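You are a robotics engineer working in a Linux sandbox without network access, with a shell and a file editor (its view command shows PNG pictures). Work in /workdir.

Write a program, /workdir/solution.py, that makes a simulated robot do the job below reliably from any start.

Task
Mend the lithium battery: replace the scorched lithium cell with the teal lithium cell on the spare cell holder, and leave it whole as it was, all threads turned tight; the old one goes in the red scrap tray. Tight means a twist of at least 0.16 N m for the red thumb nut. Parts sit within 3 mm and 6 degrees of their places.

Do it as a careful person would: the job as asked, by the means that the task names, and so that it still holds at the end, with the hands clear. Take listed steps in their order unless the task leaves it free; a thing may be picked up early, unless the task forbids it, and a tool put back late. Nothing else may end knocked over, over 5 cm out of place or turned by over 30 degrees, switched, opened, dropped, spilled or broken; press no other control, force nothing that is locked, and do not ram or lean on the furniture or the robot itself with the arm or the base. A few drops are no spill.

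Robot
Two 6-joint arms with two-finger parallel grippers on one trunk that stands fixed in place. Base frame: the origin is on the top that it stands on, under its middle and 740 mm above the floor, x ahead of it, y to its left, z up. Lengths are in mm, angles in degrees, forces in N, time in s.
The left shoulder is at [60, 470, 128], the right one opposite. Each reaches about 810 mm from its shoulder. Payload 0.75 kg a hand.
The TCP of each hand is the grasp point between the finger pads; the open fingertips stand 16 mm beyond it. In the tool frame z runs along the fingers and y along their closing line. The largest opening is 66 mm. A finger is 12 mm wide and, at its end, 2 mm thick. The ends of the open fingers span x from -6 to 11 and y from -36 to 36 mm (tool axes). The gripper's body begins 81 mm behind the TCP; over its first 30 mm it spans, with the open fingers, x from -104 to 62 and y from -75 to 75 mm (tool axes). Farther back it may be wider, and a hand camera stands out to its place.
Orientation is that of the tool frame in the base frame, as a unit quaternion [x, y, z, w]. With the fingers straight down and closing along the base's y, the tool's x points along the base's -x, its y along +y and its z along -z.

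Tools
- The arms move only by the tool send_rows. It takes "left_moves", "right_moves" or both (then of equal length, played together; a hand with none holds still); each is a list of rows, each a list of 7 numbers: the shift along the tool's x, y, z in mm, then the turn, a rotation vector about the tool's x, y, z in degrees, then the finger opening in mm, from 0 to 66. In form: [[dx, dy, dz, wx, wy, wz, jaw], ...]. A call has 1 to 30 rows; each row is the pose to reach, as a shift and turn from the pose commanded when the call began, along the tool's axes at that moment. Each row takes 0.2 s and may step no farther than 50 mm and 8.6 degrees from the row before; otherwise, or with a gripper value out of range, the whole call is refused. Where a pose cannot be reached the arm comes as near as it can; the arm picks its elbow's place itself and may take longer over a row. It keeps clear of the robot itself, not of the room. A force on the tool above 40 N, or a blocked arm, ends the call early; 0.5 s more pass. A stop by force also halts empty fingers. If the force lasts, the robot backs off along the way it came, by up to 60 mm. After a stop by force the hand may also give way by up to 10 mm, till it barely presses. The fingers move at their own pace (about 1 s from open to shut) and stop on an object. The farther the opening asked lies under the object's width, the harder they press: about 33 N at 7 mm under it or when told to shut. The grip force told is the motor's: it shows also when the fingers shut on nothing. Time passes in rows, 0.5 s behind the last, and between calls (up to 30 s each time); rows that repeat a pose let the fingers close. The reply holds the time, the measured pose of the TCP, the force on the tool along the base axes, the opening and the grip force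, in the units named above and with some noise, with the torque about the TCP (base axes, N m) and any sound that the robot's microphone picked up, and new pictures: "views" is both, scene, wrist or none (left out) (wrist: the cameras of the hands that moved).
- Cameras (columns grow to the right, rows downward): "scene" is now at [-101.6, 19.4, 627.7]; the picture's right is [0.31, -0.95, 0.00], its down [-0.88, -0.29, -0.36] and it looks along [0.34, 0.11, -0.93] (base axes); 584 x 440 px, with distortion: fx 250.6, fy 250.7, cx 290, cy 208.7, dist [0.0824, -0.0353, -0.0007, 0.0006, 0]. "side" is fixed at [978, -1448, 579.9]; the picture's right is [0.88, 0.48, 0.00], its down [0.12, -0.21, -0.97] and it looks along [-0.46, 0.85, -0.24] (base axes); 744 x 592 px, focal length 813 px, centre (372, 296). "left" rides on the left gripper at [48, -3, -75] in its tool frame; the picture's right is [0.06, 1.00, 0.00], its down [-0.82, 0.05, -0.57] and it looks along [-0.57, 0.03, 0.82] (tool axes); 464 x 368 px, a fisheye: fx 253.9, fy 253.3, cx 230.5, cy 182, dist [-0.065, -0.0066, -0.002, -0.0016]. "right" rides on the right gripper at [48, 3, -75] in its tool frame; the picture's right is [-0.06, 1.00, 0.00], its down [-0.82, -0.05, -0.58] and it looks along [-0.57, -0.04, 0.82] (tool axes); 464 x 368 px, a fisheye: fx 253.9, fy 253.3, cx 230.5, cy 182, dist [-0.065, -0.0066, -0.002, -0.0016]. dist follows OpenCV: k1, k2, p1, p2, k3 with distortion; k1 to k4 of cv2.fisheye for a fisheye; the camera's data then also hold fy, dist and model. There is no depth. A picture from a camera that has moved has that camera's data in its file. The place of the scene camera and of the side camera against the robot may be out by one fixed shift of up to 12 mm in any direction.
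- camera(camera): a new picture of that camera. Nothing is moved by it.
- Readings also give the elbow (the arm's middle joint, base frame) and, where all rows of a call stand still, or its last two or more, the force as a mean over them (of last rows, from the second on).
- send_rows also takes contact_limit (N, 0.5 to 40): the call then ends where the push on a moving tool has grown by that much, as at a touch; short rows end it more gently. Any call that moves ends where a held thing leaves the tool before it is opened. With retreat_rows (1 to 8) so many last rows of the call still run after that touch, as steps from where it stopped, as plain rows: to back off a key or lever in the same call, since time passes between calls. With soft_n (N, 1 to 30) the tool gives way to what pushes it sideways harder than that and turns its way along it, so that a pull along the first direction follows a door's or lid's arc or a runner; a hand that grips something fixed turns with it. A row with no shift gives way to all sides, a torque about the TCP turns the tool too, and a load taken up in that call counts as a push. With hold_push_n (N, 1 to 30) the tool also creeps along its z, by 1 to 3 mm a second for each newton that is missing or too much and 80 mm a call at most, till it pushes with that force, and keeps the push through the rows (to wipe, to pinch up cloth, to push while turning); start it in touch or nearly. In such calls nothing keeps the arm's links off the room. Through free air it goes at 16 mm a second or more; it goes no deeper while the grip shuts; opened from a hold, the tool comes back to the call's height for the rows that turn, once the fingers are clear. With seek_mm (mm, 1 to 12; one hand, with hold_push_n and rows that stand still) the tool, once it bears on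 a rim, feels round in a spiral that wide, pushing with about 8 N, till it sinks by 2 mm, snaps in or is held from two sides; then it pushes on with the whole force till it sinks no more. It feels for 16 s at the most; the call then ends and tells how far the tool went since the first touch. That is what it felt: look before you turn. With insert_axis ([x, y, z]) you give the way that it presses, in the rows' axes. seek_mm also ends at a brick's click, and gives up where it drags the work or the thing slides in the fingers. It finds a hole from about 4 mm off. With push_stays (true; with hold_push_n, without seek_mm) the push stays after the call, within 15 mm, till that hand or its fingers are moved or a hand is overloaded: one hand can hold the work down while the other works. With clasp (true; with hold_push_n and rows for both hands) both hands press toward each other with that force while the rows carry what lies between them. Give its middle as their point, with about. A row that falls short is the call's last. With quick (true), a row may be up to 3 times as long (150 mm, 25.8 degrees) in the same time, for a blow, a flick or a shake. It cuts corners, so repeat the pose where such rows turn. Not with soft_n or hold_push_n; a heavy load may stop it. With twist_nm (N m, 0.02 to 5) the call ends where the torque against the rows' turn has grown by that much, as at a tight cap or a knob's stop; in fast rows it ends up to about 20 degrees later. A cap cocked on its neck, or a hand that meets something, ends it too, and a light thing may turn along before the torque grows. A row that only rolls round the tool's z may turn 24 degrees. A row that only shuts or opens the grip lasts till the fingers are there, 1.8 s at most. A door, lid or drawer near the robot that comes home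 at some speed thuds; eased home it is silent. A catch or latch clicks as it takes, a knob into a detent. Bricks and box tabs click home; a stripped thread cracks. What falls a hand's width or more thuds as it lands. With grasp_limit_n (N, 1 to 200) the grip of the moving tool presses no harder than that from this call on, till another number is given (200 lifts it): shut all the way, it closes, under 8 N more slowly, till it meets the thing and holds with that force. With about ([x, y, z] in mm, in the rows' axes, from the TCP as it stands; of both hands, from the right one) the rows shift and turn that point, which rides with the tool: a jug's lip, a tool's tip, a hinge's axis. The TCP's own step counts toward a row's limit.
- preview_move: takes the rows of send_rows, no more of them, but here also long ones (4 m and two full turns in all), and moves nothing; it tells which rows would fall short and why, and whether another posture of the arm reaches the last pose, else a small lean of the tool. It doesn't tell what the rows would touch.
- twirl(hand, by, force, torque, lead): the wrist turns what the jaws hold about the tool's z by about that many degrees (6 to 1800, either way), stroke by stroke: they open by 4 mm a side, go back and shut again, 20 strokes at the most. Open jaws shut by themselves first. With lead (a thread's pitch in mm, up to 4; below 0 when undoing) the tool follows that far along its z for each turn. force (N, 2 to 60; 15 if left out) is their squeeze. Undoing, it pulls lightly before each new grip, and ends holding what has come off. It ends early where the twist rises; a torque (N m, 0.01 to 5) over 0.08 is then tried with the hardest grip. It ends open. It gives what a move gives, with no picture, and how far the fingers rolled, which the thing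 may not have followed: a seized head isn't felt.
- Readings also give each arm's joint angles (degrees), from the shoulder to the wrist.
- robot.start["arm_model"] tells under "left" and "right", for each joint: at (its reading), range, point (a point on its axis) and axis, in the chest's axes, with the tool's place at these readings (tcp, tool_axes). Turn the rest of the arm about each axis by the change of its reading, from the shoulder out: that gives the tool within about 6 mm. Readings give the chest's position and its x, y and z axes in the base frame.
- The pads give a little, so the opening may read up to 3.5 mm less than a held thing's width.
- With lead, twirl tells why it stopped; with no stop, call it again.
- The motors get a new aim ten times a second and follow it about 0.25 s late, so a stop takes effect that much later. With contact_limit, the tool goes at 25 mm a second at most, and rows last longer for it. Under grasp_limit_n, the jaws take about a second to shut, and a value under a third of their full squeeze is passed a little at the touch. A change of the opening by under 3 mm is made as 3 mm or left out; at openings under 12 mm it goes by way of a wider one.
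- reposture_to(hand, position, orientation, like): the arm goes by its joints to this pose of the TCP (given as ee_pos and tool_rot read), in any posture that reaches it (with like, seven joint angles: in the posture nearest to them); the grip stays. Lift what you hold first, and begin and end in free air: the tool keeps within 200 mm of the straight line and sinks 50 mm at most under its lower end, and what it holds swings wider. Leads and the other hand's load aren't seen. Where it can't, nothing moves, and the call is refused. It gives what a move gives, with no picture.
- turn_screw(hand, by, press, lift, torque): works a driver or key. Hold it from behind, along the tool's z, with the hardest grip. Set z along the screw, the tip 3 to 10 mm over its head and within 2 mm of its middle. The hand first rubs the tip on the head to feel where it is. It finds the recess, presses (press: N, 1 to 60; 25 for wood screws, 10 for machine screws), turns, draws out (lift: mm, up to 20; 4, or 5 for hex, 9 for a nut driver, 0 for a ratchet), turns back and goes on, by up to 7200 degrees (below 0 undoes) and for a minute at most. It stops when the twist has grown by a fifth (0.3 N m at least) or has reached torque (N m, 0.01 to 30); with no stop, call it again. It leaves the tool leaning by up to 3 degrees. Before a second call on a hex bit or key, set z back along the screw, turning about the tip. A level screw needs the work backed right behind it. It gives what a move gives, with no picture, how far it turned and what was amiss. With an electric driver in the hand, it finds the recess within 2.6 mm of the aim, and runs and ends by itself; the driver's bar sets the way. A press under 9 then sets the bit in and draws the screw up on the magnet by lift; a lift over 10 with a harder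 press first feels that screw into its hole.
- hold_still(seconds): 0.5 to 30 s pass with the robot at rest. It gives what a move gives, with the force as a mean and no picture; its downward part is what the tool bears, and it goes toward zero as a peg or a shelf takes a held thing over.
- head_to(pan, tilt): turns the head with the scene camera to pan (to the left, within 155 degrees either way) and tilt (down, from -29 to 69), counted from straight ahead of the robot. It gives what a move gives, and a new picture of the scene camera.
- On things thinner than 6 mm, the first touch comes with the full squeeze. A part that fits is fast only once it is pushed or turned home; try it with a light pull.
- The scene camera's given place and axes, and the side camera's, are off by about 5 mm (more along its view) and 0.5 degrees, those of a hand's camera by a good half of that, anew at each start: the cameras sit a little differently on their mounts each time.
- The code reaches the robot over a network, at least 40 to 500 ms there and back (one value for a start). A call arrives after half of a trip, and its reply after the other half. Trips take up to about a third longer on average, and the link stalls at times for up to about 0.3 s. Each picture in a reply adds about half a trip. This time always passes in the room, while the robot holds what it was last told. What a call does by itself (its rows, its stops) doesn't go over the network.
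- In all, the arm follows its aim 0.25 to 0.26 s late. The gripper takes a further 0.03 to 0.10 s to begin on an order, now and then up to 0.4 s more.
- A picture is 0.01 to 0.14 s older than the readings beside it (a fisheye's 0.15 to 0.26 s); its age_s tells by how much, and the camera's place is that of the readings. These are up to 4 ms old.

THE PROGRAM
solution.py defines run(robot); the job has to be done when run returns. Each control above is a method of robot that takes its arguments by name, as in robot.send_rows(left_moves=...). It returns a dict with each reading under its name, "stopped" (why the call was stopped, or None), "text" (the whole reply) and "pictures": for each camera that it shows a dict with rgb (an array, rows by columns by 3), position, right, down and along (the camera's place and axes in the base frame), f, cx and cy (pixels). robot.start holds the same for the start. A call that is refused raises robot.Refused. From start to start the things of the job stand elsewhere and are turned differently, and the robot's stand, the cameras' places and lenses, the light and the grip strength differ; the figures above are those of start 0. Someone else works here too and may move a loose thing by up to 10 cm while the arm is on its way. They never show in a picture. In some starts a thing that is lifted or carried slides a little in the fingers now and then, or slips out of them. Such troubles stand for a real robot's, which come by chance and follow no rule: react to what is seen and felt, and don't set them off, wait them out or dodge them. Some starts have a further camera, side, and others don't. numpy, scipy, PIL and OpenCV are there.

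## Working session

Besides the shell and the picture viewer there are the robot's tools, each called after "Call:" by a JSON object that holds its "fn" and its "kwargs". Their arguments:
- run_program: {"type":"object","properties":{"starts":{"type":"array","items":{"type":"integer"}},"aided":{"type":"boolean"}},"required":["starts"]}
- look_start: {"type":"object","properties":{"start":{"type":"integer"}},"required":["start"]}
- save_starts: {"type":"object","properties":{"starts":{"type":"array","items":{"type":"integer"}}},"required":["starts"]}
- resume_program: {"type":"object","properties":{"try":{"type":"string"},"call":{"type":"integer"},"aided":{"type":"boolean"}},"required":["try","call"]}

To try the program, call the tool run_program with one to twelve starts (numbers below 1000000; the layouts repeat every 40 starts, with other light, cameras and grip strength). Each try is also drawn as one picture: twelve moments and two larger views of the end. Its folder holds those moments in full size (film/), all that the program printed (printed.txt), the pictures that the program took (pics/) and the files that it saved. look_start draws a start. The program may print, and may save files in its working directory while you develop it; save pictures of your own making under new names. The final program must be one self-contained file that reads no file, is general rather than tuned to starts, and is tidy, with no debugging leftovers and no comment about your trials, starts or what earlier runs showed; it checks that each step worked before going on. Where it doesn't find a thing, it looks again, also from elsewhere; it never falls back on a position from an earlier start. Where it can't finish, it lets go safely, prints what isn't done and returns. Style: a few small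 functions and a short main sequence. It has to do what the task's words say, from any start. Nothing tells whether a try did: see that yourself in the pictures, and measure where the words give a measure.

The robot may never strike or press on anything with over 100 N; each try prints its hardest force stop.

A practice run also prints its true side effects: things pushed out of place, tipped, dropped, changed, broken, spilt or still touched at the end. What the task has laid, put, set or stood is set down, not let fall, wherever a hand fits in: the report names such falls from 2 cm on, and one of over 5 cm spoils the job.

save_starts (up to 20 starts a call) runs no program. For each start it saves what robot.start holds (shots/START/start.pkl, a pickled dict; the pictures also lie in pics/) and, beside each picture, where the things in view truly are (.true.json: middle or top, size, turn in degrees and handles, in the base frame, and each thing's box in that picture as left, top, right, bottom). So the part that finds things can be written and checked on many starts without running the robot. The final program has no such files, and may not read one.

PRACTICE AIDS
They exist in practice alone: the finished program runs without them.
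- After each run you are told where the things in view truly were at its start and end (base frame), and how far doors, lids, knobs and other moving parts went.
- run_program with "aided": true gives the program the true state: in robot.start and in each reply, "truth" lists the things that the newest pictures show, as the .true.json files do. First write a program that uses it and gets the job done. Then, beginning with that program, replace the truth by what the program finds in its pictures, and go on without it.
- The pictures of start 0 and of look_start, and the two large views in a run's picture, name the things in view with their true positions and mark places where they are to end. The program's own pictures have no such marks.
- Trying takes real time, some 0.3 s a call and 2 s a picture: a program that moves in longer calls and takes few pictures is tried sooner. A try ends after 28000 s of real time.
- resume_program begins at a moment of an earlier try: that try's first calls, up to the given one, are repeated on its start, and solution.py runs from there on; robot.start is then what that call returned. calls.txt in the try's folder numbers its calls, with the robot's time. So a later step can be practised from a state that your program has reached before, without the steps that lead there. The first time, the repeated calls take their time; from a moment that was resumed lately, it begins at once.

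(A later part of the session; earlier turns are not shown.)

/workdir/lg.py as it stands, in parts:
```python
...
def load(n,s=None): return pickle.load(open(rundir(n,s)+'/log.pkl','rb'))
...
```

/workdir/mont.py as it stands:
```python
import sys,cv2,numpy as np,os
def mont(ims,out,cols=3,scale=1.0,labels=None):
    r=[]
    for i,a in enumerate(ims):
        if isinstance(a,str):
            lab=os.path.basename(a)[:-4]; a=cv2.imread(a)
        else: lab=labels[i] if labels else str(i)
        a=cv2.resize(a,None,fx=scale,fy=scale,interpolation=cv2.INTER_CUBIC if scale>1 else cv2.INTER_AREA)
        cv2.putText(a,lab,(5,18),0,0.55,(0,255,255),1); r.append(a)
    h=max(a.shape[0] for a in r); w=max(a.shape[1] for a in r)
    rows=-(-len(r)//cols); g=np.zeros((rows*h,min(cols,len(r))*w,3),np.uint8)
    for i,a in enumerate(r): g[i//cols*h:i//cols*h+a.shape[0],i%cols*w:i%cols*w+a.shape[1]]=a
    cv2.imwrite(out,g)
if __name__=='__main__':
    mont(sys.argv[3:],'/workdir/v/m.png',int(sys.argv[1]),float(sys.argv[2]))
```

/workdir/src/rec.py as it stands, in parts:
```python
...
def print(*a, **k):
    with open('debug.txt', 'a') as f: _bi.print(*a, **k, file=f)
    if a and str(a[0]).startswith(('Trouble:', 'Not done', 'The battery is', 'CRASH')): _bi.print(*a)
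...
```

```bash
cd /workdir && for s in 58 49 56; do echo "--- $s"; grep -E "stroke|TW|STOP|Trouble" runs/042_start$s/debug.txt | sed -e 's/(right hand): the torque grew by the amount asked; the commanded pose is now the measured one//; s/(left hand): the torque grew by the amount asked; the commanded pose is now the measured one//' | cut -c1-260; done
```

```text
--- 58
   off [-0.4  0.  -0.2] stroke -319 z 95.8 m 0.82 w 22.3 -0.06 z96 rel 0 tilt 0 base [229.0, 8.0] -94
   off [-1.   0.5 -0.2] stroke -319 z 95.6 m 0.77 w 22.9 -0.06 z96 rel 40 tilt 0 base [229.0, 9.0] -94
   off [-0.6  0.5  0.8] stroke 320 z 96.3 m 0.63 w 22.9 0.06 z97 rel 81 tilt 0 base [229.0, 9.0] -94
   off [-0.6  0.6  0. ] stroke 319 z 96.4 m 0.64 w 22.3 0.09 z96 rel 42 tilt 0 base [229.0, 9.0] -93
   off [-0.3  0.4 -0.3]   STOP stopped in row 4  []
 stroke 30 z 96.1 m 0.69 w 22.3 -0.11 z96 rel -1 tilt 0 base [229.0, 9.0] -94
TW push 0 drag 0.08 Fz -0 -14@31/-94 27,14@36/-94 23,11@39/-94 10,3@40/-94 8,5@40/-94 18,6@41/-95 32,13@42/-96 44,29@47/-97 20,16@49/-102
   off [ 0.2 -0.2  0.2] stroke -319 z 96.2 m 0.76 w 22.3 -0.07 z96 rel 49 tilt 0 base [226.0, 11.0] -102
   off [-0.5  0.2  0.1] stroke -319 z 96.3 m 0.78 w 22.9 -0.01 z96 rel 93 tilt 0 base [226.0, 11.0] -101
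   off [-0.3  0.8  0.1] stroke 319 z 96.4 m 0.60 w 22.9 0.07 z97 rel 133 tilt 0 base [226.0, 11.0] -101
   off [-0.7 -0.1  0.1]   STOP stopped in row 23  []
 stroke 306 z 96.5 m 0.66 w 22.3 -0.28 z96 rel 92 tilt 0 base [226.0, 11.0] -101
TW push 7 drag 0.07 Fz 9 -7@34/-102 28,20@36/-102 39,23@42/-102 45,28@48/-102 38,27@49/-102 31,19@50/-102 15,7@50/-103 28,20@51/-103 34,22@52/-103
   off [-0.4  0.3 -0.5] stroke -319 z 95.5 m 0.85 w 22.3 -0.06 z96 rel 52 tilt 0 base [228.0, 10.0] -103
   off [-1.   0.9 -0.1] stroke -319 z 95.4 m 0.84 w 22.9 -0.05 z96 rel 123 tilt 0 base [228.0, 10.0] -103
   off [-0.   0.6  1.2] stroke 320 z 96.6 m 0.65 w 22.9 0.08 z97 rel 164 tilt 0 base [228.0, 10.0] -103
   off [0.4 0.2 0. ]   STOP stopped in row 21  []
 stroke 272 z 96.6 m 0.65 w 22.3 -0.23 z96 rel 123 tilt 0 base [228.0, 10.0] -103
TW push 0 drag 0.08 Fz 2 -12@28/-103 21,13@31/-103 30,16@37/-103 32,16@42/-103 24,13@43/-103 13,8@43/-103 5,-3@43/-103 26,12@44/-103 38,17@46/-104
   off [-0.5  0.5 -0.4] stroke -319 z 95.6 m 0.79 w 22.3 -0.04 z96 rel 46 tilt 0 base [228.0, 10.0] -104
   off [-1.1  0.6 -0.3] stroke -319 z 95.3 m 0.81 w 22.9 -0.05 z96 rel 87 tilt 0 base [228.0, 10.0] -104
   off [-0.6  0.7  1. ] stroke 320 z 96.3 m 0.59 w 22.9 0.04 z97 rel 129 tilt 0 base [228.0, 10.0] -103
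   off [-0.5  0.3  0.2]   STOP stopped in row 23  []
 stroke 308 z 96.4 m 0.67 w 22.3 -0.27 z96 rel 89 tilt 0 base [228.0, 11.0] -103
TW push 7 drag 0.04 Fz 9 -7@34/-103 40,21@37/-103 37,20@43/-103 43,27@49/-103 41,24@51/-104 38,21@53/-104 32,15@54/-104 25,19@53/-105 24,-0@54/-105
   off [-0.3 -0.1 -0.1]   STOP stopped in row 6 (left hand): the held thing left the tool; the commanded pose is now the measured one []
 stroke -103 z 95.9 m 0.81 w 0.0 0.05 z96 rel 54 tilt 0 base [229.0, 10.0] -105
Trouble: the nut is not between the fingers
   off [-0.1 -0.2 -0.1] stroke -319 z 95.9 m 0.73 w 22.3 -0.09 z96 rel 48 tilt 0 base [223.0, 3.0] -100
   off [-0.6  0.   0.5] stroke -319 z 96.4 m 0.87 w 22.9 -0.06 z96 rel 96 tilt 0 base [223.0, 3.0] -100
   off [-0.4  0.5  0.2] stroke 319 z 96.6 m 0.64 w 22.9 0.05 z97 rel 138 tilt 0 base [223.0, 3.0] -100
   off [ 0.2  0.7 -0.2]   STOP stopped in row 22  []
 stroke 293 z 96.3 m 0.62 w 22.3 -0.20 z96 rel 97 tilt 0 base [223.0, 4.0] -100
TW push 0 drag 0.05 Fz 0 -6@23/-100 20,10@28/-100 21,10@34/-100 28,18@39/-100 34,17@42/-101 30,19@43/-101 32,20@43/-102 23,12@44/-102 6,3@44/-102
   off [-0.4  0.  -0.3] stroke -319 z 95.7 m 0.80 w 22.3 -0.05 z96 rel 44 tilt 0 base [226.0, 2.0] -103
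   off [-0.7  0.4  0.1] stroke -319 z 95.8 m 0.78 w 22.9 -0.06 z96 rel 91 tilt 0 base [226.0, 2.0] -103
   off [-0.3  0.4  0.5] stroke 320 z 96.3 m 0.66 w 22.9 0.04 z97 rel 133 tilt 0 base [226.0, 2.0] -103
   off [ 0.1 -0.2  0.2]   STOP stopped in row 23  []
 stroke 300 z 96.5 m 0.68 w 22.3 -0.25 z96 rel 93 tilt 0 base [226.0, 2.0] -103
TW push 7 drag 0.04 Fz 6 -1@28/-102 29,18@31/-102 38,22@37/-102 42,22@43/-102 42,24@48/-102 37,26@49/-103 17,12@49/-103 24,13@50/-103 24,16@50/-104
   off [ 0.3 -0.5 -0.1] stroke -319 z 95.9 m 0.76 w 21.4 -0.11 z96 rel 51 tilt 0 base [228.0, 0.0] -104
   off [-1.3  3.6 -0. ] stroke -319 z 95.8 m 0.81 w 22.9 -0.09 z96 rel 117 tilt 0 base [225.0, 4.0] -105
   off [ 0.3 -0.1  0.7] stroke 320 z 96.6 m 0.62 w 22.9 0.06 z97 rel 158 tilt 0 base [225.0, 4.0] -105
   off [0.5 0.5 0.3]   STOP stopped in row 21  []
 stroke 269 z 96.8 m 0.69 w 22.3 -0.23 z96 rel 118 tilt 0 base [226.0, 6.0] -105
TW push 0 drag 0.06 Fz 0 -7@24/-105 22,9@28/-105 29,10@33/-105 32,18@39/-105 33,16@43/-105 22,11@44/-105 14,11@44/-105 7,-4@44/-105 18,13@44/-106
   off [ 0.1 -0.3  0.2] stroke -319 z 96.2 m 0.78 w 22.3 -0.08 z96 rel 44 tilt 0 base [225.0, 7.0] -106
   off [-0.5  0.1 -0.1] stroke -319 z 96.1 m 0.88 w 22.9 -0.03 z96 rel 87 tilt 0 base [225.0, 7.0] -106
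   off [0.3 0.3 0.6] stroke 319 z 96.7 m 0.68 w 22.9 0.05 z97 rel 128 tilt 0 base [225.0, 7.0] -106
   off [ 0.1  0.3 -0. ]   STOP stopped in row 23  []
 stroke 307 z 96.7 m 0.69 w 22.3 -0.24 z96 rel 88 tilt 0 base [225.0, 7.0] -106
TW push 7 drag 0.05 Fz 9 -11@31/-106 28,16@35/-106 37,24@41/-106 40,27@46/-106 41,21@50/-106 27,16@50/-107 29,21@51/-107 21,10@51/-108 10,1@52/-108
   off [-0.7  0.  -0.3] stroke -319 z 95.7 m 0.85 w 21.4 -0.04 z96 rel 52 tilt 0 base [227.0, 5.0] -108
   off [-0.1  5.2  0.4] stroke -320 z 96.1 m 0.73 w 22.9 -0.02 z96 rel -179 tilt 0 base [265.0, 11.0] -72
   off [0.1 0.7 0.5] stroke 320 z 96.7 m 0.61 w 22.9 0.02 z97 rel -138 tilt 0 base [265.0, 11.0] -72
   off [-0.6  0.2 -0.3]   STOP stopped in row 17  []
 stroke 210 z 96.4 m 0.68 w 22.3 -0.24 z96 rel -179 tilt 0 base [264.0, 11.0] -72
TW push 7 drag 0.02 Fz 1 -10@28/-72 30,23@30/-72 34,23@36/-72 35,24@41/-72 30,22@41/-72 30,20@42/-72 30,22@42/-72 25,4@42/-73 55,37@46/-73 56,31@52/-73 36,24@53/-74 24,15@54/-75 34,21@55/-75 57,35@57/-76 60,43@61/-78 66,45@68/-78 55,43@70/-82
Trouble: the battery is not where it was
   off [ 0.1 -0.2  0.2]   STOP stopped in row 7 (left hand): the held thing left the tool; the commanded pose is now the measured one []
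 stroke -118 z 96.2 m 0.77 w 0.0 -0.00 z96 rel 70 tilt 0 base [262.0, 6.0] -83
Trouble: the nut is not between the fingers
   off [-0.2 -0.9  0.4]   STOP stopped in row 9 (left hand): the held thing left the tool; the commanded pose is now the measured one []
 stroke -138 z 96.4 m 0.81 w 0.0 -0.05 z96 rel 68 tilt 0 base [266.0, 12.0] -57
Trouble: the nut is not between the fingers
   off [-0.1 -0.3 -0.4] stroke -319 z 95.6 m 0.87 w 21.4 -0.22 z96 rel 64 tilt 0 base [246.0, 12.0] -44
   off [ 0.8  8.9 -0.3]   STOP stopped in row 10 (left hand): the held thing left the tool; the commanded pose is now the measured one []
 stroke -189 z 95.3 m 0.78 w 0.0 0.07 z96 rel 57 tilt 0 base [166.0, 108.0] 129
Trouble: the nut is not between the fingers
--- 49
   off [-0.7  0.1 -0.5] stroke -319 z 95.5 m 0.90 w 22.8 0.02 z96 rel 0 tilt 0 base [257.0, 90.0] -43
   off [-0.8  0.   0.2] stroke -319 z 95.7 m 0.83 w 22.4 -0.03 z96 rel 41 tilt 0 base [257.0, 89.0] -43
   off [-0.2  0.6  0.6] stroke 320 z 96.3 m 0.72 w 22.0 0.07 z97 rel 83 tilt 0 base [257.0, 89.0] -43
   off [-0.4  0.9  0.4] stroke 319 z 96.7 m 0.71 w 22.8 0.14 z96 rel 43 tilt 0 base [257.0, 90.0] -43
   off [ 0.2  1.1 -0.2]   STOP stopped in row 4  []
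 stroke 34 z 96.5 m 0.68 w 22.4 -0.25 z96 rel 0 tilt 0 base [257.0, 91.0] -44
TW push 0 drag 0.10 Fz 4 -22@29/-44 17,7@30/-44 21,8@34/-44 22,8@35/-44 30,12@40/-45 7,4@40/-45 27,14@41/-45 43,24@46/-45 48,28@52/-46
   off [-0.8  0.3 -0.3] stroke -319 z 95.7 m 0.88 w 22.4 -0.01 z96 rel 52 tilt 0 base [260.0, 90.0] -46
   off [-1.1  0.6  0.1] stroke -319 z 95.8 m 0.83 w 22.8 -0.03 z96 rel 116 tilt 0 base [260.0, 90.0] -46
   off [-0.7  0.5  0.6] stroke 319 z 96.5 m 0.71 w 22.8 0.11 z97 rel 157 tilt 0 base [260.0, 90.0] -46
   off [-0.3 -0.4  0.3]   STOP stopped in row 21  []
 stroke 277 z 96.7 m 0.68 w 22.0 -0.25 z96 rel 116 tilt 0 base [260.0, 90.0] -46
TW push 7 drag 0.11 Fz 11 -11@30/-46 21,2@32/-46 27,11@36/-46 24,15@42/-46 18,9@43/-46 3,4@43/-46 0,-6@43/-46 16,6@44/-46 28,17@45/-46
   off [-1.1  0.4 -0.3] stroke -319 z 95.7 m 0.83 w 22.4 -0.08 z96 rel 44 tilt 0 base [259.0, 93.0] -48
   off [-1.1  0.8  0.5] stroke -318 z 96.2 m 0.81 w 22.8 -0.05 z96 rel 85 tilt 0 base [259.0, 93.0] -48
   off [-0.5  0.5  0.8] stroke 319 z 97.0 m 0.76 w 22.8 0.07 z97 rel 127 tilt 0 base [259.0, 93.0] -48
   off [ 0.3  1.  -0.1]   STOP stopped in row 23  []
 stroke 304 z 96.9 m 0.71 w 22.0 -0.25 z96 rel 87 tilt 0 base [259.0, 94.0] -48
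TW push 0 drag 0.07 Fz 0 -6@24/-48 23,13@28/-48 25,12@34/-48 34,18@40/-48 33,20@44/-48 27,17@45/-48 12,9@45/-48 11,6@45/-48 35,27@46/-48
   off [-0.5  0.1 -0.2] stroke -319 z 95.8 m 0.88 w 22.0 -0.04 z96 rel 46 tilt 0 base [259.0, 94.0] -48
   off [-0.5  0.1  0.1] stroke -319 z 95.9 m 0.86 w 22.8 -0.01 z96 rel 115 tilt 0 base [259.0, 94.0] -48
   off [-0.3  0.4  0.6] stroke 320 z 96.6 m 0.72 w 22.8 0.09 z97 rel 157 tilt 0 base [259.0, 94.0] -48
   off [0.1 0.3 0. ]   STOP stopped in row 21  []
 stroke 268 z 96.6 m 0.68 w 22.0 -0.16 z96 rel 116 tilt 0 base [258.0, 94.0] -48
TW push 7 drag 0.09 Fz 10 -11@18/-48 12,0@23/-48 17,1@29/-48 28,15@34/-49 33,20@40/-49 39,19@45/-49 44,24@51/-49 37,24@52/-49 25,21@53/-49
   off [-0.7  0.1 -0.3] stroke -319 z 95.7 m 0.84 w 21.3 -0.11 z96 rel 53 tilt 0 base [259.0, 94.0] -49
   off [-2.7  4.7 -0.1] stroke -319 z 95.6 m 0.84 w 22.8 -0.08 z96 rel -95 tilt 0 base [235.0, 201.0] 73
   off [ 0.   0.4 -0.1] stroke 319 z 95.5 m 0.63 w 22.8 0.07 z97 rel -54 tilt 0 base [235.0, 201.0] 73
   off [-0.2  0.1 -0.3]   STOP stopped in row 11  []
 stroke 126 z 95.3 m 0.65 w 22.0 -0.24 z96 rel -94 tilt 0 base [235.0, 201.0] 73
TW push 7 drag 0.07 Fz 6 -17@25/72 26,18@30/72 34,19@36/72 35,19@42/72 29,20@46/70 35,24@50/70 47,44@55/69 28,16@59/68 34,20@64/67 36,24@69/66 46,27@75/66 40,21@77/64 38,8@81/64 40,25@83/61 35,19@86/61 39,28@91/60 31,17@94/59
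Trouble: the battery is not where it was
   off [-0.5  0.8  0.4] stroke -319 z 96.4 m 0.89 w 22.4 -0.05 z96 rel 0 tilt 0 base [247.0, 193.0] 58
   off [-0.3 -0.   0. ] stroke -318 z 96.4 m 0.83 w 22.8 -0.04 z96 rel 44 tilt 0 base [247.0, 193.0] 58
   off [-0.2  0.4  0.5] stroke 319 z 96.9 m 0.71 w 22.8 0.09 z97 rel 84 tilt 0 base [247.0, 193.0] 57
   off [-0.7  0.1 -0.2] stroke 318 z 96.7 m 0.76 w 22.4 0.10 z96 rel 44 tilt 0 base [246.0, 193.0] 58
   off [-1.1  0.5 -0.3]   STOP stopped in row 5  []
 stroke 37 z 96.4 m 0.79 w 22.0 -0.23 z96 rel 3 tilt 0 base [246.0, 193.0] 58
TW push 0 drag 0.09 Fz 2 -20@24/58 14,0@28/58 24,9@32/58 10,3@33/58 30,10@38/57 39,17@45/57 37,20@50/56 19,13@51/56 21,-3@51/54
   off [-0.5  1.1  0.1] stroke -319 z 96.1 m 0.88 w 21.3 -0.07 z96 rel 51 tilt 0 base [246.0, 194.0] 54
   off [-6.2  4.3  0.5] stroke -319 z 96.6 m 0.82 w 22.8 -0.07 z96 rel 164 tilt 0 base [267.0, 187.0] 82
   off [1.1 0.5 0.5] stroke 320 z 97.1 m 0.73 w 22.8 0.09 z97 rel -154 tilt 0 base [267.0, 187.0] 82
   off [0.3 0.8 0.4]   STOP stopped in row 18  []
 stroke 229 z 97.5 m 0.71 w 22.0 -0.29 z96 rel 166 tilt 0 base [266.0, 188.0] 82
TW push 7 drag 0.09 Fz 16 -8@32/82 23,14@33/82 31,12@39/82 39,22@43/82 28,19@44/82 31,22@46/82 27,15@47/81 34,12@48/81 34,16@50/80
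Trouble: the battery is not where it was
   off [-1.2  0.9 -0. ] stroke -318 z 96.0 m 0.83 w 21.3 -0.03 z96 rel 51 tilt 0 base [269.0, 188.0] 80
   off [-3.5  4.7  0.4] stroke -320 z 96.4 m 0.85 w 22.8 -0.04 z96 rel 129 tilt 0 base [266.0, 192.0] 79
   off [0.2 0.5 1. ] stroke 320 z 97.4 m 0.68 w 22.8 0.03 z97 rel 169 tilt 0 base [266.0, 192.0] 79
   off [ 0.2  0.8 -0.1]   STOP stopped in row 18  []
 stroke 234 z 97.3 m 0.71 w 22.0 -0.15 z96 rel 129 tilt 0 base [266.0, 193.0] 79
TW push 0 drag 0.03 Fz 2 -5@2/80 17,4@8/80 17,10@15/80 20,10@21/80 18,11@28/80 30,19@33/80 26,17@38/80 42,30@42/79 21,8@50/79
   off [-1.   0.6  0. ] stroke -318 z 96.0 m 0.84 w 22.4 -0.04 z96 rel 50 tilt 0 base [265.0, 193.0] 79
   off [-1.9  0.7  0.4] stroke -318 z 96.4 m 0.82 w 22.8 -0.06 z96 rel 103 tilt 0 base [265.0, 193.0] 80
   off [-1.4  1.1  0.6] stroke 319 z 97.1 m 0.71 w 22.8 0.09 z97 rel 145 tilt 0 base [265.0, 193.0] 80
   off [-1.5  1.2 -0.1]   STOP stopped in row 22  []
 stroke 291 z 97.0 m 0.75 w 22.0 -0.25 z96 rel 104 tilt 0 base [265.0, 193.0] 80
TW push 7 drag 0.09 Fz 15 -7@30/80 24,8@33/80 28,17@39/80 33,23@44/79 40,22@49/79 44,29@55/79 31,15@62/79 31,15@69/79 38,25@75/79
   off [-1.2  1.1  0. ]   STOP stopped in row 6 (left hand): the held thing left the tool; the commanded pose is now the measured one []
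 stroke -96 z 96.0 m 0.88 w 0.0 0.09 z96 rel 75 tilt 0 base [265.0, 193.0] 79
Trouble: the nut is not between the fingers
   off [-0.6  0.9  0.2]   STOP stopped in row 7 (left hand): the held thing left the tool; the commanded pose is now the measured one []
 stroke -129 z 96.2 m 0.82 w 0.0 0.05 z96 rel 75 tilt 0 base [259.0, 183.0] 85
Trouble: the nut is not between the fingers
   off [-0.5  0.4  0.5]   STOP stopped in row 7 (left hand): the held thing left the tool; the commanded pose is now the measured one []
 stroke -113 z 96.5 m 0.88 w 0.0 0.01 z96 rel 75 tilt 0 base [259.0, 167.0] 89
Trouble: the nut is not between the fingers
--- 56
   off [-0.3 -0.2 -0.2] stroke -319 z 95.8 m 0.84 w 22.2 -0.09 z96 rel 0 tilt 0 base [192.0, 38.0] -41
   off [-0.5  0.6  0.2] stroke -319 z 96.0 m 0.89 w 22.6 -0.11 z96 rel 44 tilt 0 base [192.0, 38.0] -41
   off [-0.3  1.   0.4] stroke 319 z 96.4 m 0.65 w 22.6 -0.01 z97 rel 85 tilt 0 base [192.0, 38.0] -41
   off [-0.4  0.4 -0.1] stroke 319 z 96.3 m 0.75 w 22.2 0.17 z96 rel 44 tilt 0 base [192.0, 38.0] -41
   off [-0.1  1.6 -0.8]   STOP stopped in row 6  []
 stroke 44 z 95.5 m 0.75 w 22.2 -0.20 z96 rel 2 tilt 0 base [192.0, 38.0] -42
TW push 0 drag 0.08 Fz 0 -21@29/-42 23,12@31/-42 26,18@36/-42 29,16@41/-42 23,6@42/-42 26,7@42/-42 15,14@42/-43 13,8@43/-43 41,21@47/-45
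   off [-0.  -0.3 -0.1] stroke -319 z 95.9 m 0.90 w 22.2 0.03 z96 rel 47 tilt 0 base [195.0, 36.0] -45
   off [-0.3  0.5 -0.2] stroke -319 z 95.7 m 0.88 w 22.6 -0.03 z96 rel 105 tilt 0 base [195.0, 37.0] -44
   off [ 0.2  1.2 -0. ] stroke 320 z 95.7 m 0.72 w 22.6 0.06 z97 rel 146 tilt 0 base [195.0, 37.0] -44
   off [0.1 0.8 0.4]   STOP stopped in row 22  []
 stroke 292 z 96.0 m 0.62 w 22.2 -0.37 z96 rel 104 tilt 0 base [196.0, 37.0] -45
TW push 7 drag 0.06 Fz 13 -8@33/-45 29,15@36/-45 45,23@43/-45 45,29@48/-45 41,24@53/-45 46,30@55/-45 28,13@55/-45 27,17@56/-45 28,19@57/-45
   off [-0.5 -0.  -0.5] stroke -319 z 95.5 m 0.89 w 21.4 0.03 z96 rel 57 tilt 0 base [196.0, 36.0] -45
   off [-2.3  5.2 -0.2] stroke -319 z 95.4 m 0.89 w 22.6 -0.04 z96 rel -145 tilt 0 base [200.0, 118.0] 36
   off [-0.5  2.  -0. ] stroke 319 z 95.4 m 0.67 w 22.6 0.06 z97 rel -106 tilt 0 base [200.0, 119.0] 35
   off [-0.6  0.6  0. ]   STOP stopped in row 13  []
 stroke 164 z 95.4 m 0.66 w 22.2 -0.23 z96 rel -146 tilt 0 base [200.0, 118.0] 35
TW push 0 drag 0.06 Fz 0 -21@15/35 11,1@20/35 23,12@26/35 25,16@32/35 33,15@38/35 36,19@43/35 34,18@43/35 14,10@44/35 17,7@44/35
Trouble: the battery is not where it was
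   off [-0.5 -0.2 -0.2] stroke -319 z 95.8 m 0.87 w 22.2 -0.10 z96 rel 44 tilt 0 base [200.0, 118.0] 35
   off [-0.5 -0.1  0.2] stroke -319 z 96.0 m 0.88 w 22.6 -0.04 z96 rel 92 tilt 0 base [200.0, 118.0] 35
   off [-0.4  1.2 -0.2] stroke 319 z 95.8 m 0.69 w 22.6 0.00 z97 rel 133 tilt 0 base [200.0, 118.0] 35
   off [-0.9  0.7 -0. ]   STOP stopped in row 22  []
 stroke 288 z 95.7 m 0.66 w 22.2 -0.12 z96 rel 93 tilt 0 base [199.0, 119.0] 35
TW push 0 drag 0.00 Fz 0 -0@18/35 25,15@24/35 25,14@30/35 39,26@35/35 41,17@41/35 42,28@46/35 31,19@46/35 35,18@47/35 32,10@47/34
   off [-0.1  0.1 -0.2] stroke -319 z 95.8 m 0.81 w 22.2 -0.09 z96 rel 47 tilt 0 base [199.0, 118.0] 34
   off [-0.5  0.3 -0.2] stroke -319 z 95.6 m 0.87 w 22.6 -0.02 z96 rel 93 tilt 0 base [199.0, 118.0] 34
   off [-0.1  1.6 -0.3] stroke 320 z 95.3 m 0.70 w 22.6 0.07 z97 rel 134 tilt 0 base [199.0, 118.0] 34
   off [-1.2  2.3 -0.4]   STOP stopped in row 23  []
 stroke 299 z 94.9 m 0.70 w 22.2 -0.26 z96 rel 94 tilt 0 base [199.0, 119.0] 34
TW push 7 drag 0.07 Fz 10 -6@29/34 24,6@33/34 21,10@39/34 16,7@46/34 25,17@53/34 15,1@58/32 22,14@65/32 22,9@72/32 30,17@79/32
   off [-0.   0.6 -0.5] stroke -318 z 95.5 m 0.84 w 21.4 -0.31 z96 rel 79 tilt 0 base [201.0, 117.0] 31
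   off [-2.2  5.1  0.1] stroke -316 z 95.6 m 0.87 w 22.2 -0.35 z96 rel 61 tilt 0 base [178.0, 39.0] -60
   off [-1.3  3.2  0.1]   STOP stopped in row 3  []
 stroke 3 z 95.7 m 0.72 w 22.6 -0.22 z96 rel 44 tilt 0 base [93.0, 66.0] -152
TW push 0 drag 0.06 Fz -1 -18@43/-152 21,14@44/-152 13,6@44/-152 16,12@44/-152 38,19@45/-155 36,22@45/-161 34,20@47/-166 35,21@47/-170 28,21@48/-171
Trouble: the battery is not where it was
   off [-0.2 -0.   0.3] stroke -14 z 96.3 m 0.87 w 22.2 -0.12 z96 rel -1 tilt 0 base [86.0, 85.0] -171
   off [-0.2 -0.2  0.2] stroke -15 z 96.5 m 0.86 w 22.6 -0.07 z96 rel -15 tilt 0 base [86.0, 85.0] -171
   off [-0.3 -0.1 -0.1] stroke 15 z 96.4 m 0.86 w 22.6 0.11 z96 rel -30 tilt 0 base [86.0, 85.0] -171
   off [-0.5 -0.1 -0.3] stroke 15 z 96.1 m 0.88 w 22.2 0.08 z96 rel -15 tilt 0 base [86.0, 85.0] -171
   off [-0.5 -0.   0.1] stroke 14 z 96.2 m 0.93 w 22.6 0.20 z96 rel 0 tilt 0 base [86.0, 85.0] -171
   off [-0.4  0.1  0.2]   STOP stopped in row 4  []
 stroke 13 z 96.3 m 0.85 w 22.2 -0.01 z96 rel 14 tilt 0 base [86.0, 85.0] -171
   STOP None ["left hand out of reach, approached as far as the arm can: row 3 (row 3: the arm would meet the robot's body; short by 0.0 mm and 20.0 degrees)"]
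   STOP None ["left hand out of reach, approached as far as the arm can: row 1 (row 1: the arm would meet the robot's body; short by 0.0 mm and 5.0 degrees)"]
   STOP None ["left hand out of reach, approached as far as the arm can: row 1 (row 1: the arm would meet the robot's body; short by 0.0 mm and 7.0 degrees)"]
   STOP None ["left hand out of reach, approached as far as the arm can: row 1 (row 1: the arm would meet the robot's body; short by 0.0 mm and 7.0 degrees)"]
   STOP None ["left hand out of reach, approached as far as the arm can: row 1 (row 1: the arm would meet the robot's body; short by 0.0 mm and 7.0 degrees)"]
TW push 0 drag 0.11 Fz 1 -12@27/-171 25,9@33/-171 18,16@35/-171 6,-16@36/-171 13,4@36/-171 14,8@36/-171 1,5@36/-171 0,-1@36/-171 6,3@36/-171
   off [-0.2 -0.4  0.3] stroke -14 z 96.3 m 0.88 w 22.2 -0.15 z96 rel 36 tilt 0 base [86.0, 85.0] -171
   off [ 0.  -0.4  0.4] stroke -14 z 96.7 m 0.86 w 22.2 -0.17 z96 rel 21 tilt 0 base [86.0, 85.0] -171
   off [-0.1 -0.3 -0.3]   STOP stopped in row 4  []
 stroke 12 z 96.4 m 0.79 w 22.2 -0.26 z96 rel 15 tilt 0 base [86.0, 85.0] -171
   STOP None ["left hand out of reach, approached as far as the arm can: row 2 (row 2: the arm would meet the robot's body; short by 0.0 mm and 5.0 degrees)"]
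   STOP None ["left hand out of reach, approached as far as the arm can: row 1 (row 1: the arm would meet the robot's body; short by 0.0 mm and 5.0 degrees)"]
   STOP None ["left hand out of reach, approached as far as the arm can: row 1 (row 1: the arm would meet the robot's body; short by 0.0 mm and 7.0 degrees)"]
   STOP None ["left hand out of reach, approached as far as the arm can: row 1 (row 1: the arm would meet the robot's body; short by 0.0 mm and 7.0 degrees)"]
   STOP None ["left hand out of reach, approached as far as the arm can: row 1 (row 1: the arm would meet the robot's body; short by 0.0 mm and 7.0 degrees)"]
TW push 7 drag 0.06 Fz 5 -4@21/-171 3,-1@21/-171 -2,2@22/-171 13,5@25/-171 21,10@30/-171 31,22@32/-171 16,8@32/-171 8,6@32/-171 5,2@32/-171
   off [-0.3  0.1  0.5] stroke -14 z 96.5 m 0.87 w 22.2 -0.29 z96 rel 32 tilt 0 base [86.0, 86.0] -172
   off [ 0.  -1.6  0.2] stroke -14 z 96.7 m 0.85 w 22.2 -0.12 z96 rel 20 tilt 0 base [86.0, 85.0] -171
   off [ 0.  -1.4 -0.2] stroke 14 z 96.5 m 0.88 w 22.2 0.18 z96 rel 15 tilt 0 base [86.0, 85.0] -171
   off [-0.4 -0.9 -0.4] stroke 14 z 96.1 m 0.88 w 22.2 0.15 z96 rel 25 tilt 0 base [86.0, 86.0] -171
   off [-0.6 -0.7  0.1] stroke 14 z 96.3 m 0.81 w 22.2 0.23 z96 rel 24 tilt 0 base [86.0, 86.0] -172
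   off [-0.5 -0.6  0. ]   STOP stopped in row 4  []
 stroke 4 z 96.3 m 0.83 w 22.2 -0.23 z96 rel 25 tilt 0 base [86.0, 86.0] -172
   STOP None ["left hand out of reach, approached as far as the arm can: row 2 (row 2: the arm would meet the robot's body; short by 0.0 mm and 12.0 degrees)"]
   STOP None ["left hand out of reach, approached as far as the arm can: row 1 (row 1: the arm would meet the robot's body; short by 0.0 mm and 7.0 degrees)"]
   STOP None ["left hand out of reach, approached as far as the arm can: row 1 (row 1: the arm would meet the robot's body; short by 0.0 mm and 7.0 degrees)"]
   STOP None ["left hand out of reach, approached as far as the arm can: row 1 (row 1: the arm would meet the robot's body; short by 0.0 mm and 7.0 degrees)"]
TW push 0 drag 0.18 Fz 0 -19@18/-172 1,-9@22/-172 1,-9@22/-172 3,-5@23/-172 14,1@27/-172 7,-7@30/-172 -12,-11@30/-172 -11,-10@30/-172 -8,-11@30/-172
   off [-0.2  0.1  0.1] stroke -4 z 96.1 m 0.88 w 22.6 -0.21 z96 rel 30 tilt 0 base [86.0, 86.0] -172
   off [-0.1  0.1  0. ] stroke -4 z 96.1 m 0.91 w 22.6 -0.17 z96 rel 27 tilt 0 base [86.0, 86.0] -172
   off [-0.1 -0.1 -0. ]   STOP stopped in row 4  []
 stroke 14 z 96.1 m 0.89 w 22.2 0.02 z96 rel 23 tilt 0 base [86.0, 86.0] -172
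   STOP None ["left hand out of reach, approached as far as the arm can: row 3 (row 3: the arm would meet the robot's body; short by 0.0 mm and 21.0 degrees)"]
   STOP None ["left hand out of reach, approached as far as the arm can: row 1 (row 1: the arm would meet the robot's body; short by 0.0 mm and 5.0 degrees)"]
   STOP None ["left hand out of reach, approached as far as the arm can: row 1 (row 1: the arm would meet the robot's body; short by 0.0 mm and 7.0 degrees)"]
   STOP None ["left hand out of reach, approached as far as the arm can: row 1 (row 1: the arm would meet the robot's body; short by 0.0 mm and 7.0 degrees)"]
   STOP None ["left hand out of reach, approached as far as the arm can: row 1 (row 1: the arm would meet the robot's body; short by 0.0 mm and 7.0 degrees)"]
TW push 7 drag 0.06 Fz 9 -1@24/-172 23,3@29/-172 23,14@30/-172 3,8@30/-172 10,6@30/-172 23,12@31/-172 7,3@31/-172 4,0@31/-172 0,1@31/-172
   off [-0.2 -0.1  0.1] stroke -3 z 96.1 m 0.89 w 22.6 -0.29 z96 rel 32 tilt 0 base [86.0, 87.0] -172
   off [-1.  -1.  -0.5] stroke -4 z 95.6 m 0.91 w 22.6 -0.18 z96 rel 28 tilt 0 base [86.0, 86.0] -172
   off [-0.6 -1.2  0.3]   STOP stopped in row 4  []
 stroke 3 z 95.9 m 0.91 w 22.2 -0.20 z96 rel 24 tilt 0 base [86.0, 86.0] -172
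   STOP None ["left hand out of reach, approached as far as the arm can: row 2 (row 2: the arm would meet the robot's body; short by 0.0 mm and 11.0 degrees)"]
   STOP None ["left hand out of reach, approached as far as the arm can: row 1 (row 1: the arm would meet the robot's body; short by 0.0 mm and 4.0 degrees)"]
   STOP None ["left hand out of reach, approached as far as the arm can: row 1 (row 1: the arm would meet the robot's body; short by 0.0 mm and 7.0 degrees)"]
   STOP None ["left hand out of reach, approached as far as the arm can: row 1 (row 1: the arm would meet the robot's body; short by 0.0 mm and 7.0 degrees)"]
   STOP None ["left hand out of reach, approached as far as the arm can: row 1 (row 1: the arm would meet the robot's body; short by 0.0 mm and 7.0 degrees)"]
   STOP None ["left hand out of reach, approached as far as the arm can: row 1 (row 1: the arm would meet the robot's body; short by 0.0 mm and 7.0 degrees)"]
   STOP None ["left hand out of reach, approached as far as the arm can: row 1 (row 1: the arm would meet the robot's body; short by 0.0 mm and 7.0 degrees)"]
   STOP None ["left hand out of reach, approached as far as the arm can: row 1 (row 1: the arm would meet the robot's body; short by 0.0 mm and 7.0 degrees)"]
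   STOP None ["left hand out of reach, approached as far as the arm can: row 1 (row 1: the arm would meet the robot's body; short by 0.0 mm and 7.0 degrees)"]
   STOP None ["left hand out of reach, approached as far as the arm can: row 1 (row 1: the arm would meet the robot's body; short by 0.0 mm and 7.0 degrees)"]
   STOP None ["left hand out of reach, approached as far as the arm can: row 1 (row 1: the arm would meet the robot's body; short by 0.0 mm and 7.0 degrees)"]
   STOP None ["left hand out of reach, approached as far as the arm can: row 1 (row 1: the arm would meet the robot's body; short by 0.0 mm and 7.0 degrees)"]
   STOP None ["left hand out of reach, approached as far as the arm can: row 1 (row 1: the arm would meet the robot's body; short by 0.0 mm and 7.0 degrees)"]
TW push 7 drag 0.06 Fz 7 -8@18/-172 1,-1@18/-172 5,-0@18/-172 23,5@22/-172 23,9@29/-172 32,18@30/-172 9,10@31/-172 8,8@31/-172 5,9@31/-172 8,6@31/-172 11,13@31/-172 9,8@31/-172 10,8@31/-172 11,7@31/-172 10,10@31/-172 5,8@31/-172 3,9@31/-172
```

```bash
cd /workdir && cat lg.py; cat stats.py | head -40; for s in 41 49 51 53 55 56 57 58 59 61 64; do echo "--- $s"; grep -E "tighten" -B1 runs/041_start$s/debug.txt | grep -v '^--' | sed -e 's/^.*stroke/stroke/' | paste - - | cut -c1-200; done; ls runs/041_start55; tail -30 runs/041_start55/printed.txt
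```

```text
import sys,pickle,glob; sys.path[:0]=['/workdir/src','/workdir']
import numpy as np, cv2
np.set_printoptions(precision=2, suppress=True, linewidth=200)
def rundir(n,s=None):
    return sorted(glob.glob('/workdir/runs/%03d_start%s'%(n,'*' if s is None else s)))[0]
def load(n,s=None): return pickle.load(open(rundir(n,s)+'/log.pkl','rb'))
def pic(log,i,cam):
    p=dict(log[i][2]['pictures'][cam]); p['rgb']=cv2.imdecode(p['rgb'],1); return p
from mont import mont
def views(n,tag=None,s=None):
    from vis import View
    log,notes=load(n,s); out=[]
    for x in notes:
        if x[0]=='view' and (tag is None or x[3].startswith(tag)):
            v=View(pic(log,x[1],x[2]),x[4]); v.tag,v.tool,v.mount,v.mask,v.i,v.rep,v.side=x[3],x[5],x[6],x[7],x[1],log[x[1]][2],x[2]; out.append(v)
    return out
def bgr(v,mask=False):
    im=v.rgb[:,:,::-1].copy()
    if mask:
        c,_=cv2.findContours(v.mask,cv2.RETR_LIST,cv2.CHAIN_APPROX_NONE); cv2.drawContours(im,c,-1,(255,255,0),1)
    return im
def dots(v,s=2):
    from geo import apply
    img=cv2.resize(bgr(v),None,fx=s,fy=s,interpolation=cv2.INTER_CUBIC)
    if hasattr(v,'last'):
        P,T,w=v.last
        for u,k in zip(v.pixels(apply(T,P)),w): cv2.circle(img,tuple(np.round(((u+.5)*s-.5)*16).astype(int)),14,(0,255,255) if k>.5 else (255,0,255),-1,cv2.LINE_AA,4)
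    return img
import sys,glob,re,collections,numpy as np
D=collections.defaultdict(list)
for n in sys.argv[1:]:
    for f in sorted(glob.glob('runs/%03d_start*/debug.txt'%int(n))):
        for l in open(f):
            m=re.match(r'\s+(sight .*?|seat .*?|hold .*?) \[.*?\] (?:z \S+ )?([\d.]+)',l)
            if m: D[m[1]].append(float(m[2]))
            m=re.search(r'stroke .* m ([\d.]+) w',l)
            if m: D['stroke'].append(float(m[1]))
for k in sorted(D): v=np.sort(D[k]); print('%-42s n%3d'%(k,len(v)),' '.join('%.2f'%x for x in v[:5]),'med %.2f'%np.median(v))
--- 41
stroke 309 z 97.2 m 0.68 w 22.6 -0.17 z96 rel 90 tilt 0 base [264.0, -80.0] -111	   tighten drag 0.06 [30.5]
stroke 8 z 96.5 m 0.70 w 22.1 -0.23 z96 rel 47 tilt 0 base [263.0, -80.0] -112	   tighten drag 0.06 [31.3 30. ]
stroke 9 z 96.3 m 0.61 w 22.6 -0.26 z96 rel 116 tilt 0 base [261.0, -78.0] -114	   tighten drag 0.09 [28.4 31.4]
--- 49
stroke 98 z 95.4 m 0.60 w 22.8 -0.19 z96 rel -28 tilt 0 base [263.0, 95.0] -47	   tighten drag 0.05 [11.2 10.3 13.9 18.2 22.9 22.8 28.5 26.9]
stroke 313 z 97.5 m 0.73 w 22.0 -0.24 z96 rel 45 tilt 0 base [260.0, 96.0] -50	   tighten drag 0.04 []
stroke 25 z 96.8 m 0.73 w 22.0 -0.30 z96 rel -1 tilt 0 base [260.0, 97.0] -50	   tighten drag 0.04 [29.2 31.8]
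--- 51
stroke 33 z 96.6 m 0.63 w 22.2 -0.30 z96 rel 43 tilt 0 base [177.0, 66.0] -144	   tighten drag 0.06 [20.9 31.  33.5]
stroke 314 z 96.5 m 0.74 w 22.2 -0.22 z96 rel 84 tilt 0 base [177.0, 67.0] -143	   tighten drag 0.05 []
stroke 28 z 96.3 m 0.75 w 22.2 -0.31 z96 rel 30 tilt 0 base [178.0, 67.0] -144	   tighten drag 0.05 [31.5 32.7]
--- 53
stroke 31 z 95.2 m 0.59 w 22.2 -0.19 z96 rel 84 tilt 0 base [147.0, 75.0] -128	   tighten drag 0.06 [22.7 21.7 34.6 31.5]
stroke 318 z 98.0 m 0.63 w 22.2 -0.02 z96 rel 41 tilt 0 base [148.0, 76.0] -126	   tighten drag 0.06 []
stroke 8 z 97.2 m 0.68 w 22.7 -0.15 z96 rel -6 tilt 0 base [148.0, 76.0] -126	   tighten drag 0.06 [11.4 10.3 16.4 34.3 29.6]
--- 55
stroke 107 z 97.0 m 0.67 w 22.3 -0.22 z96 rel 4 tilt 0 base [166.0, 42.0] -110	   tighten drag 0.05 [19.2 26.5 32.1]
stroke 318 z 97.2 m 0.69 w 22.3 -0.02 z96 rel 79 tilt 0 base [164.0, 48.0] -113	   tighten drag 0.08 []
stroke 31 z 96.9 m 0.70 w 22.3 -0.20 z96 rel 37 tilt 0 base [164.0, 47.0] -113	   tighten drag 0.08 [25.8 27.9]
--- 56
stroke 89 z 95.3 m 0.78 w 22.2 -0.17 z96 rel 82 tilt 0 base [191.0, 32.0] -44	   tighten drag 0.06 [17.  16.6 17.8 27.9 23.  26.9]
stroke 15 z 96.3 m 0.71 w 22.2 -0.21 z96 rel -9 tilt 0 base [191.0, 36.0] -47	   tighten drag 0.04 [18.2 22.  36.2 31.1]
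--- 57
stroke 299 z 96.7 m 0.73 w 22.2 -0.17 z96 rel 84 tilt 0 base [192.0, -20.0] -111	   tighten drag 0.04 [30.5 28.4]
stroke 318 z 97.2 m 0.64 w 22.2 -0.02 z96 rel 78 tilt 0 base [194.0, -17.0] -112	   tighten drag 0.03 []
stroke 21 z 96.5 m 0.63 w 22.2 -0.27 z96 rel 37 tilt 0 base [194.0, -17.0] -112	   tighten drag 0.03 [28.4 35.6]
--- 58
stroke 21 z 97.0 m 0.72 w 22.3 -0.27 z96 rel 54 tilt 0 base [229.0, 6.0] -95	   tighten drag 0.04 [31.1 32.2]
stroke 253 z 97.2 m 0.67 w 22.3 -0.19 z96 rel 43 tilt 0 base [229.0, 8.0] -95	   tighten drag 0.06 [21.4 21.6 29.7  9.1 17.3 12.2 20.6 29.5]
stroke 298 z 97.2 m 0.67 w 22.9 -0.17 z96 rel -14 tilt 0 base [218.0, 15.0] -105	   tighten drag 0.07 [14.8 12.6 12.2]
stroke 4 z 96.5 m 0.70 w 22.3 -0.22 z96 rel -78 tilt 0 base [218.0, 14.0] -106	   tighten drag 0.07 [14.5 19.3 21.1 15.4 34.3 14.1 20.1 41.1]
--- 59
stroke 296 z 97.1 m 0.66 w 22.0 -0.20 z96 rel -3 tilt 0 base [134.0, 50.0] -92	   tighten drag 0.06 [20.7 14.8 13.9]
stroke 25 z 96.8 m 0.79 w 22.4 -0.27 z95 rel -63 tilt 0 base [134.0, 50.0] -93	   tighten drag 0.06 [20.4 26.5 22.3 27.4]
stroke 114 z 96.3 m 0.64 w 21.6 -0.19 z96 rel 37 tilt 0 base [132.0, 56.0] -93	   tighten drag 0.06 [15.6 21.7 24.  29.4 27. ]
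--- 61
stroke 39 z 96.4 m 0.72 w 22.1 -0.16 z95 rel 47 tilt 0 base [146.0, 3.0] -97	   tighten drag 0.06 [13.2 14.  22.4 18.7 21.7 -0.2 22.9 26.4 36.9]
stroke 89 z 96.9 m 0.72 w 22.1 -0.13 z96 rel 48 tilt 0 base [145.0, 6.0] -100	   tighten drag 0.09 [ 8.2 16.5 19.6 18.4 22.5 13.7 22.5 20.7 25.5 24.5]
--- 64
stroke 58 z 96.7 m 0.69 w 22.2 -0.18 z96 rel -10 tilt 0 base [137.0, -36.0] 101	   tighten drag 0.08 [ 8.9 13.9 16.2 16.4 17.9 17.3 31.3 26.8]
stroke 117 z 96.5 m 0.77 w 22.9 -0.25 z96 rel -7 tilt 0 base [134.0, -30.0] 99	   tighten drag 0.08 [15.5 11.7 21.3 19.8 14.8  8.1 18.8 18.3 20.8 20.8]
calls.txt
debug.txt
film
film.png
log.pkl
pics
printed.txt
solution.py
The battery is mended.
```

```bash
cd /workdir && cat > bs.py <<'E'
import sys
from lg import *
import os,re
for d in sorted(glob.glob('runs/%03d_start*'%int(sys.argv[1]))):
    log,notes=pickle.load(open(d+'/log.pkl','rb'))
    B=[]
    for i,(n,k,r) in enumerate(log):
        if r.get('pictures'):
            for t in r.get('truth',[]):
                if 'base' in t['name']: B.append((i,t['centre'][:2],t['yaw']))
    if not B: continue
    out=[B[0]]
    for b in B[1:]:
        if abs((b[2]-out[-1][2]+180)%360-180)>=3: out.append(b)
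    print(d[-7:],len(log),' '.join('%d:%s/%d'%(i,np.array(c).astype(int),y) for i,c,y in out+[B[-1]]))
E
python3 bs.py 41
```

```text
start41 501 0:[266 -79]/-112 497:[262 -79]/-115 497:[262 -79]/-115
start48 213 0:[229  29]/-49 211:[229  29]/-48
start49 435 0:[257  90]/-43 372:[264  95]/-46 388:[260  95]/-49 433:[260  97]/-50
start51 435 0:[177  66]/-143 433:[178  67]/-144
start53 447 0:[149  75]/-128 445:[148  76]/-126
start55 478 0:[170  43]/-111 102:[167  42]/-108 425:[163  45]/-113 476:[165  48]/-114
start56 429 0:[192  38]/-41 359:[190  33]/-44 419:[191  36]/-47 427:[191  37]/-47
start57 496 0:[194 -17]/-111 493:[194 -17]/-112
start58 574 0:[229   8]/-94 473:[216  12]/-107 572:[217  16]/-107
start59 462 0:[131  55]/-91 460:[136  53]/-96 460:[136  53]/-96
start61 500 0:[145   4]/-97 470:[145   4]/-100 498:[148   5]/-103 498:[148   5]/-103
start64 443 0:[135 -34]/104 372:[137 -36]/101 440:[135 -30]/98 440:[135 -30]/98
```

```bash
cd /workdir && sed -n 258,277p src/job.py; grep -n "spot\|Trouble\|STOP" runs/041_start48/debug.txt | cut -c1-160 | head -20; cat runs/041_start48/printed.txt | tail -5
```

```text
class Job(Workplace):
    def spot(self, arms, part, rest, grasps):
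        """A free place for the part at rest, which these arms reach and the first can serve with all the grasps."""
        half = abs(apply(rest, corners(part.shape))).max(0)
        hand = np.r_[BODY, FINGERS + np.sign(FINGERS) * [0, part.opening / 2, 0]]
        points = np.vstack([grid(span(half[0], half[0] / 6), span(half[1], half[1]), [0])] + [apply(rest @ g, hand) for g in grasps])
        options = grid(MAP[::3, 0, 0], span(400, 12), [0])
        for arm in arms:
            options = options[(arm.excess(options + [0, 0, 90]) < 0) & (norm(options[:, :2] - arm.shoulder) > 230)]
        yaws, away = np.arange(0, 360, 20), options[:, :2] - arms[0].shoulder
        room = np.stack([self.bench.room(options[:, None] + apply(flat(yaw=yaw), points)) for yaw in yaws], 1)
        score = np.minimum(room, 26) - abs(wrap(yaws + yaw_of(rest @ grasps[0]) - bearing(away)[:, None])) / 40
        score -= (norm(options - self.battery.T[:3, 3]) + norm(away))[:, None] / 60
        for i, j in zip(*np.unravel_index(np.argsort(-score, None)[:1500], score.shape)):
            T = flat(*options[i], yaws[j]) @ rest
            if room[i, j] > 6 and all(arms[0].joints_for(T @ grasp, 12) is not None for grasp in grasps):
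                print('   spot', part.name, options[i], yaws[j], room[i, j])  #DEV
                return T
        raise Trouble('there is no room to put the %s down' % part.name)

35:   spot nut [ 88 240   0] 280 28.0
50:   spot nut [ 124 -180    0] 80 28.7876
57:   spot hood [ 16 240   0] 80 28.7876
64:   spot board [148 -72   0] 120 28.0
71:   spot spacer [544 396   0] 140 33.6
72:   STOP stopped in row 15 (left hand): the force on the tool passed its limit at 46 N (the readings are from after the stop); th []
73:Trouble: the left hand does not get to [543. 396. 149.]
75:   spot spacer [544 396   0] 140 33.6
76:   STOP stopped in row 12 (left hand): the force on the tool passed its limit at 53 N (the readings are from after the stop); th []
77:Trouble: the left hand does not get to [543. 396. 149.]
79:   spot spacer [544 396   0] 140 33.6
80:   STOP stopped in row 12 (left hand): the force on the tool passed its limit at 87 N (the readings are from after the stop); th []
81:Trouble: the left hand does not get to [543. 396. 149.]
83:   spot spacer [544 396   0] 140 33.6
84:   STOP stopped in row 11 (left hand): the force on the tool passed its limit at 51 N (the readings are from after the stop); th []
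85:Trouble: the left hand does not get to [543. 396. 149.]
87:   spot spacer [544 396   0] 140 33.6
88:   STOP stopped in row 11 (left hand): the force on the tool passed its limit at 54 N (the readings are from after the stop); th []
89:Trouble: the left hand does not get to [543. 396. 149.]
91:   spot spacer [544 396   0] 140 33.6
Trouble: the left hand does not get to [543. 396. 149.]
Trouble: the left hand does not get to [543. 396. 149.]
Trouble: the left hand does not get to [543. 396. 149.]
Trouble: the left hand does not get to [543. 396. 149.]
Not done: take off the spacer, find the scorched cell, put it into the tray, fit the spare cell, fit the spacer, fit the board, fit the hood, fit the nut, fit the nut
```

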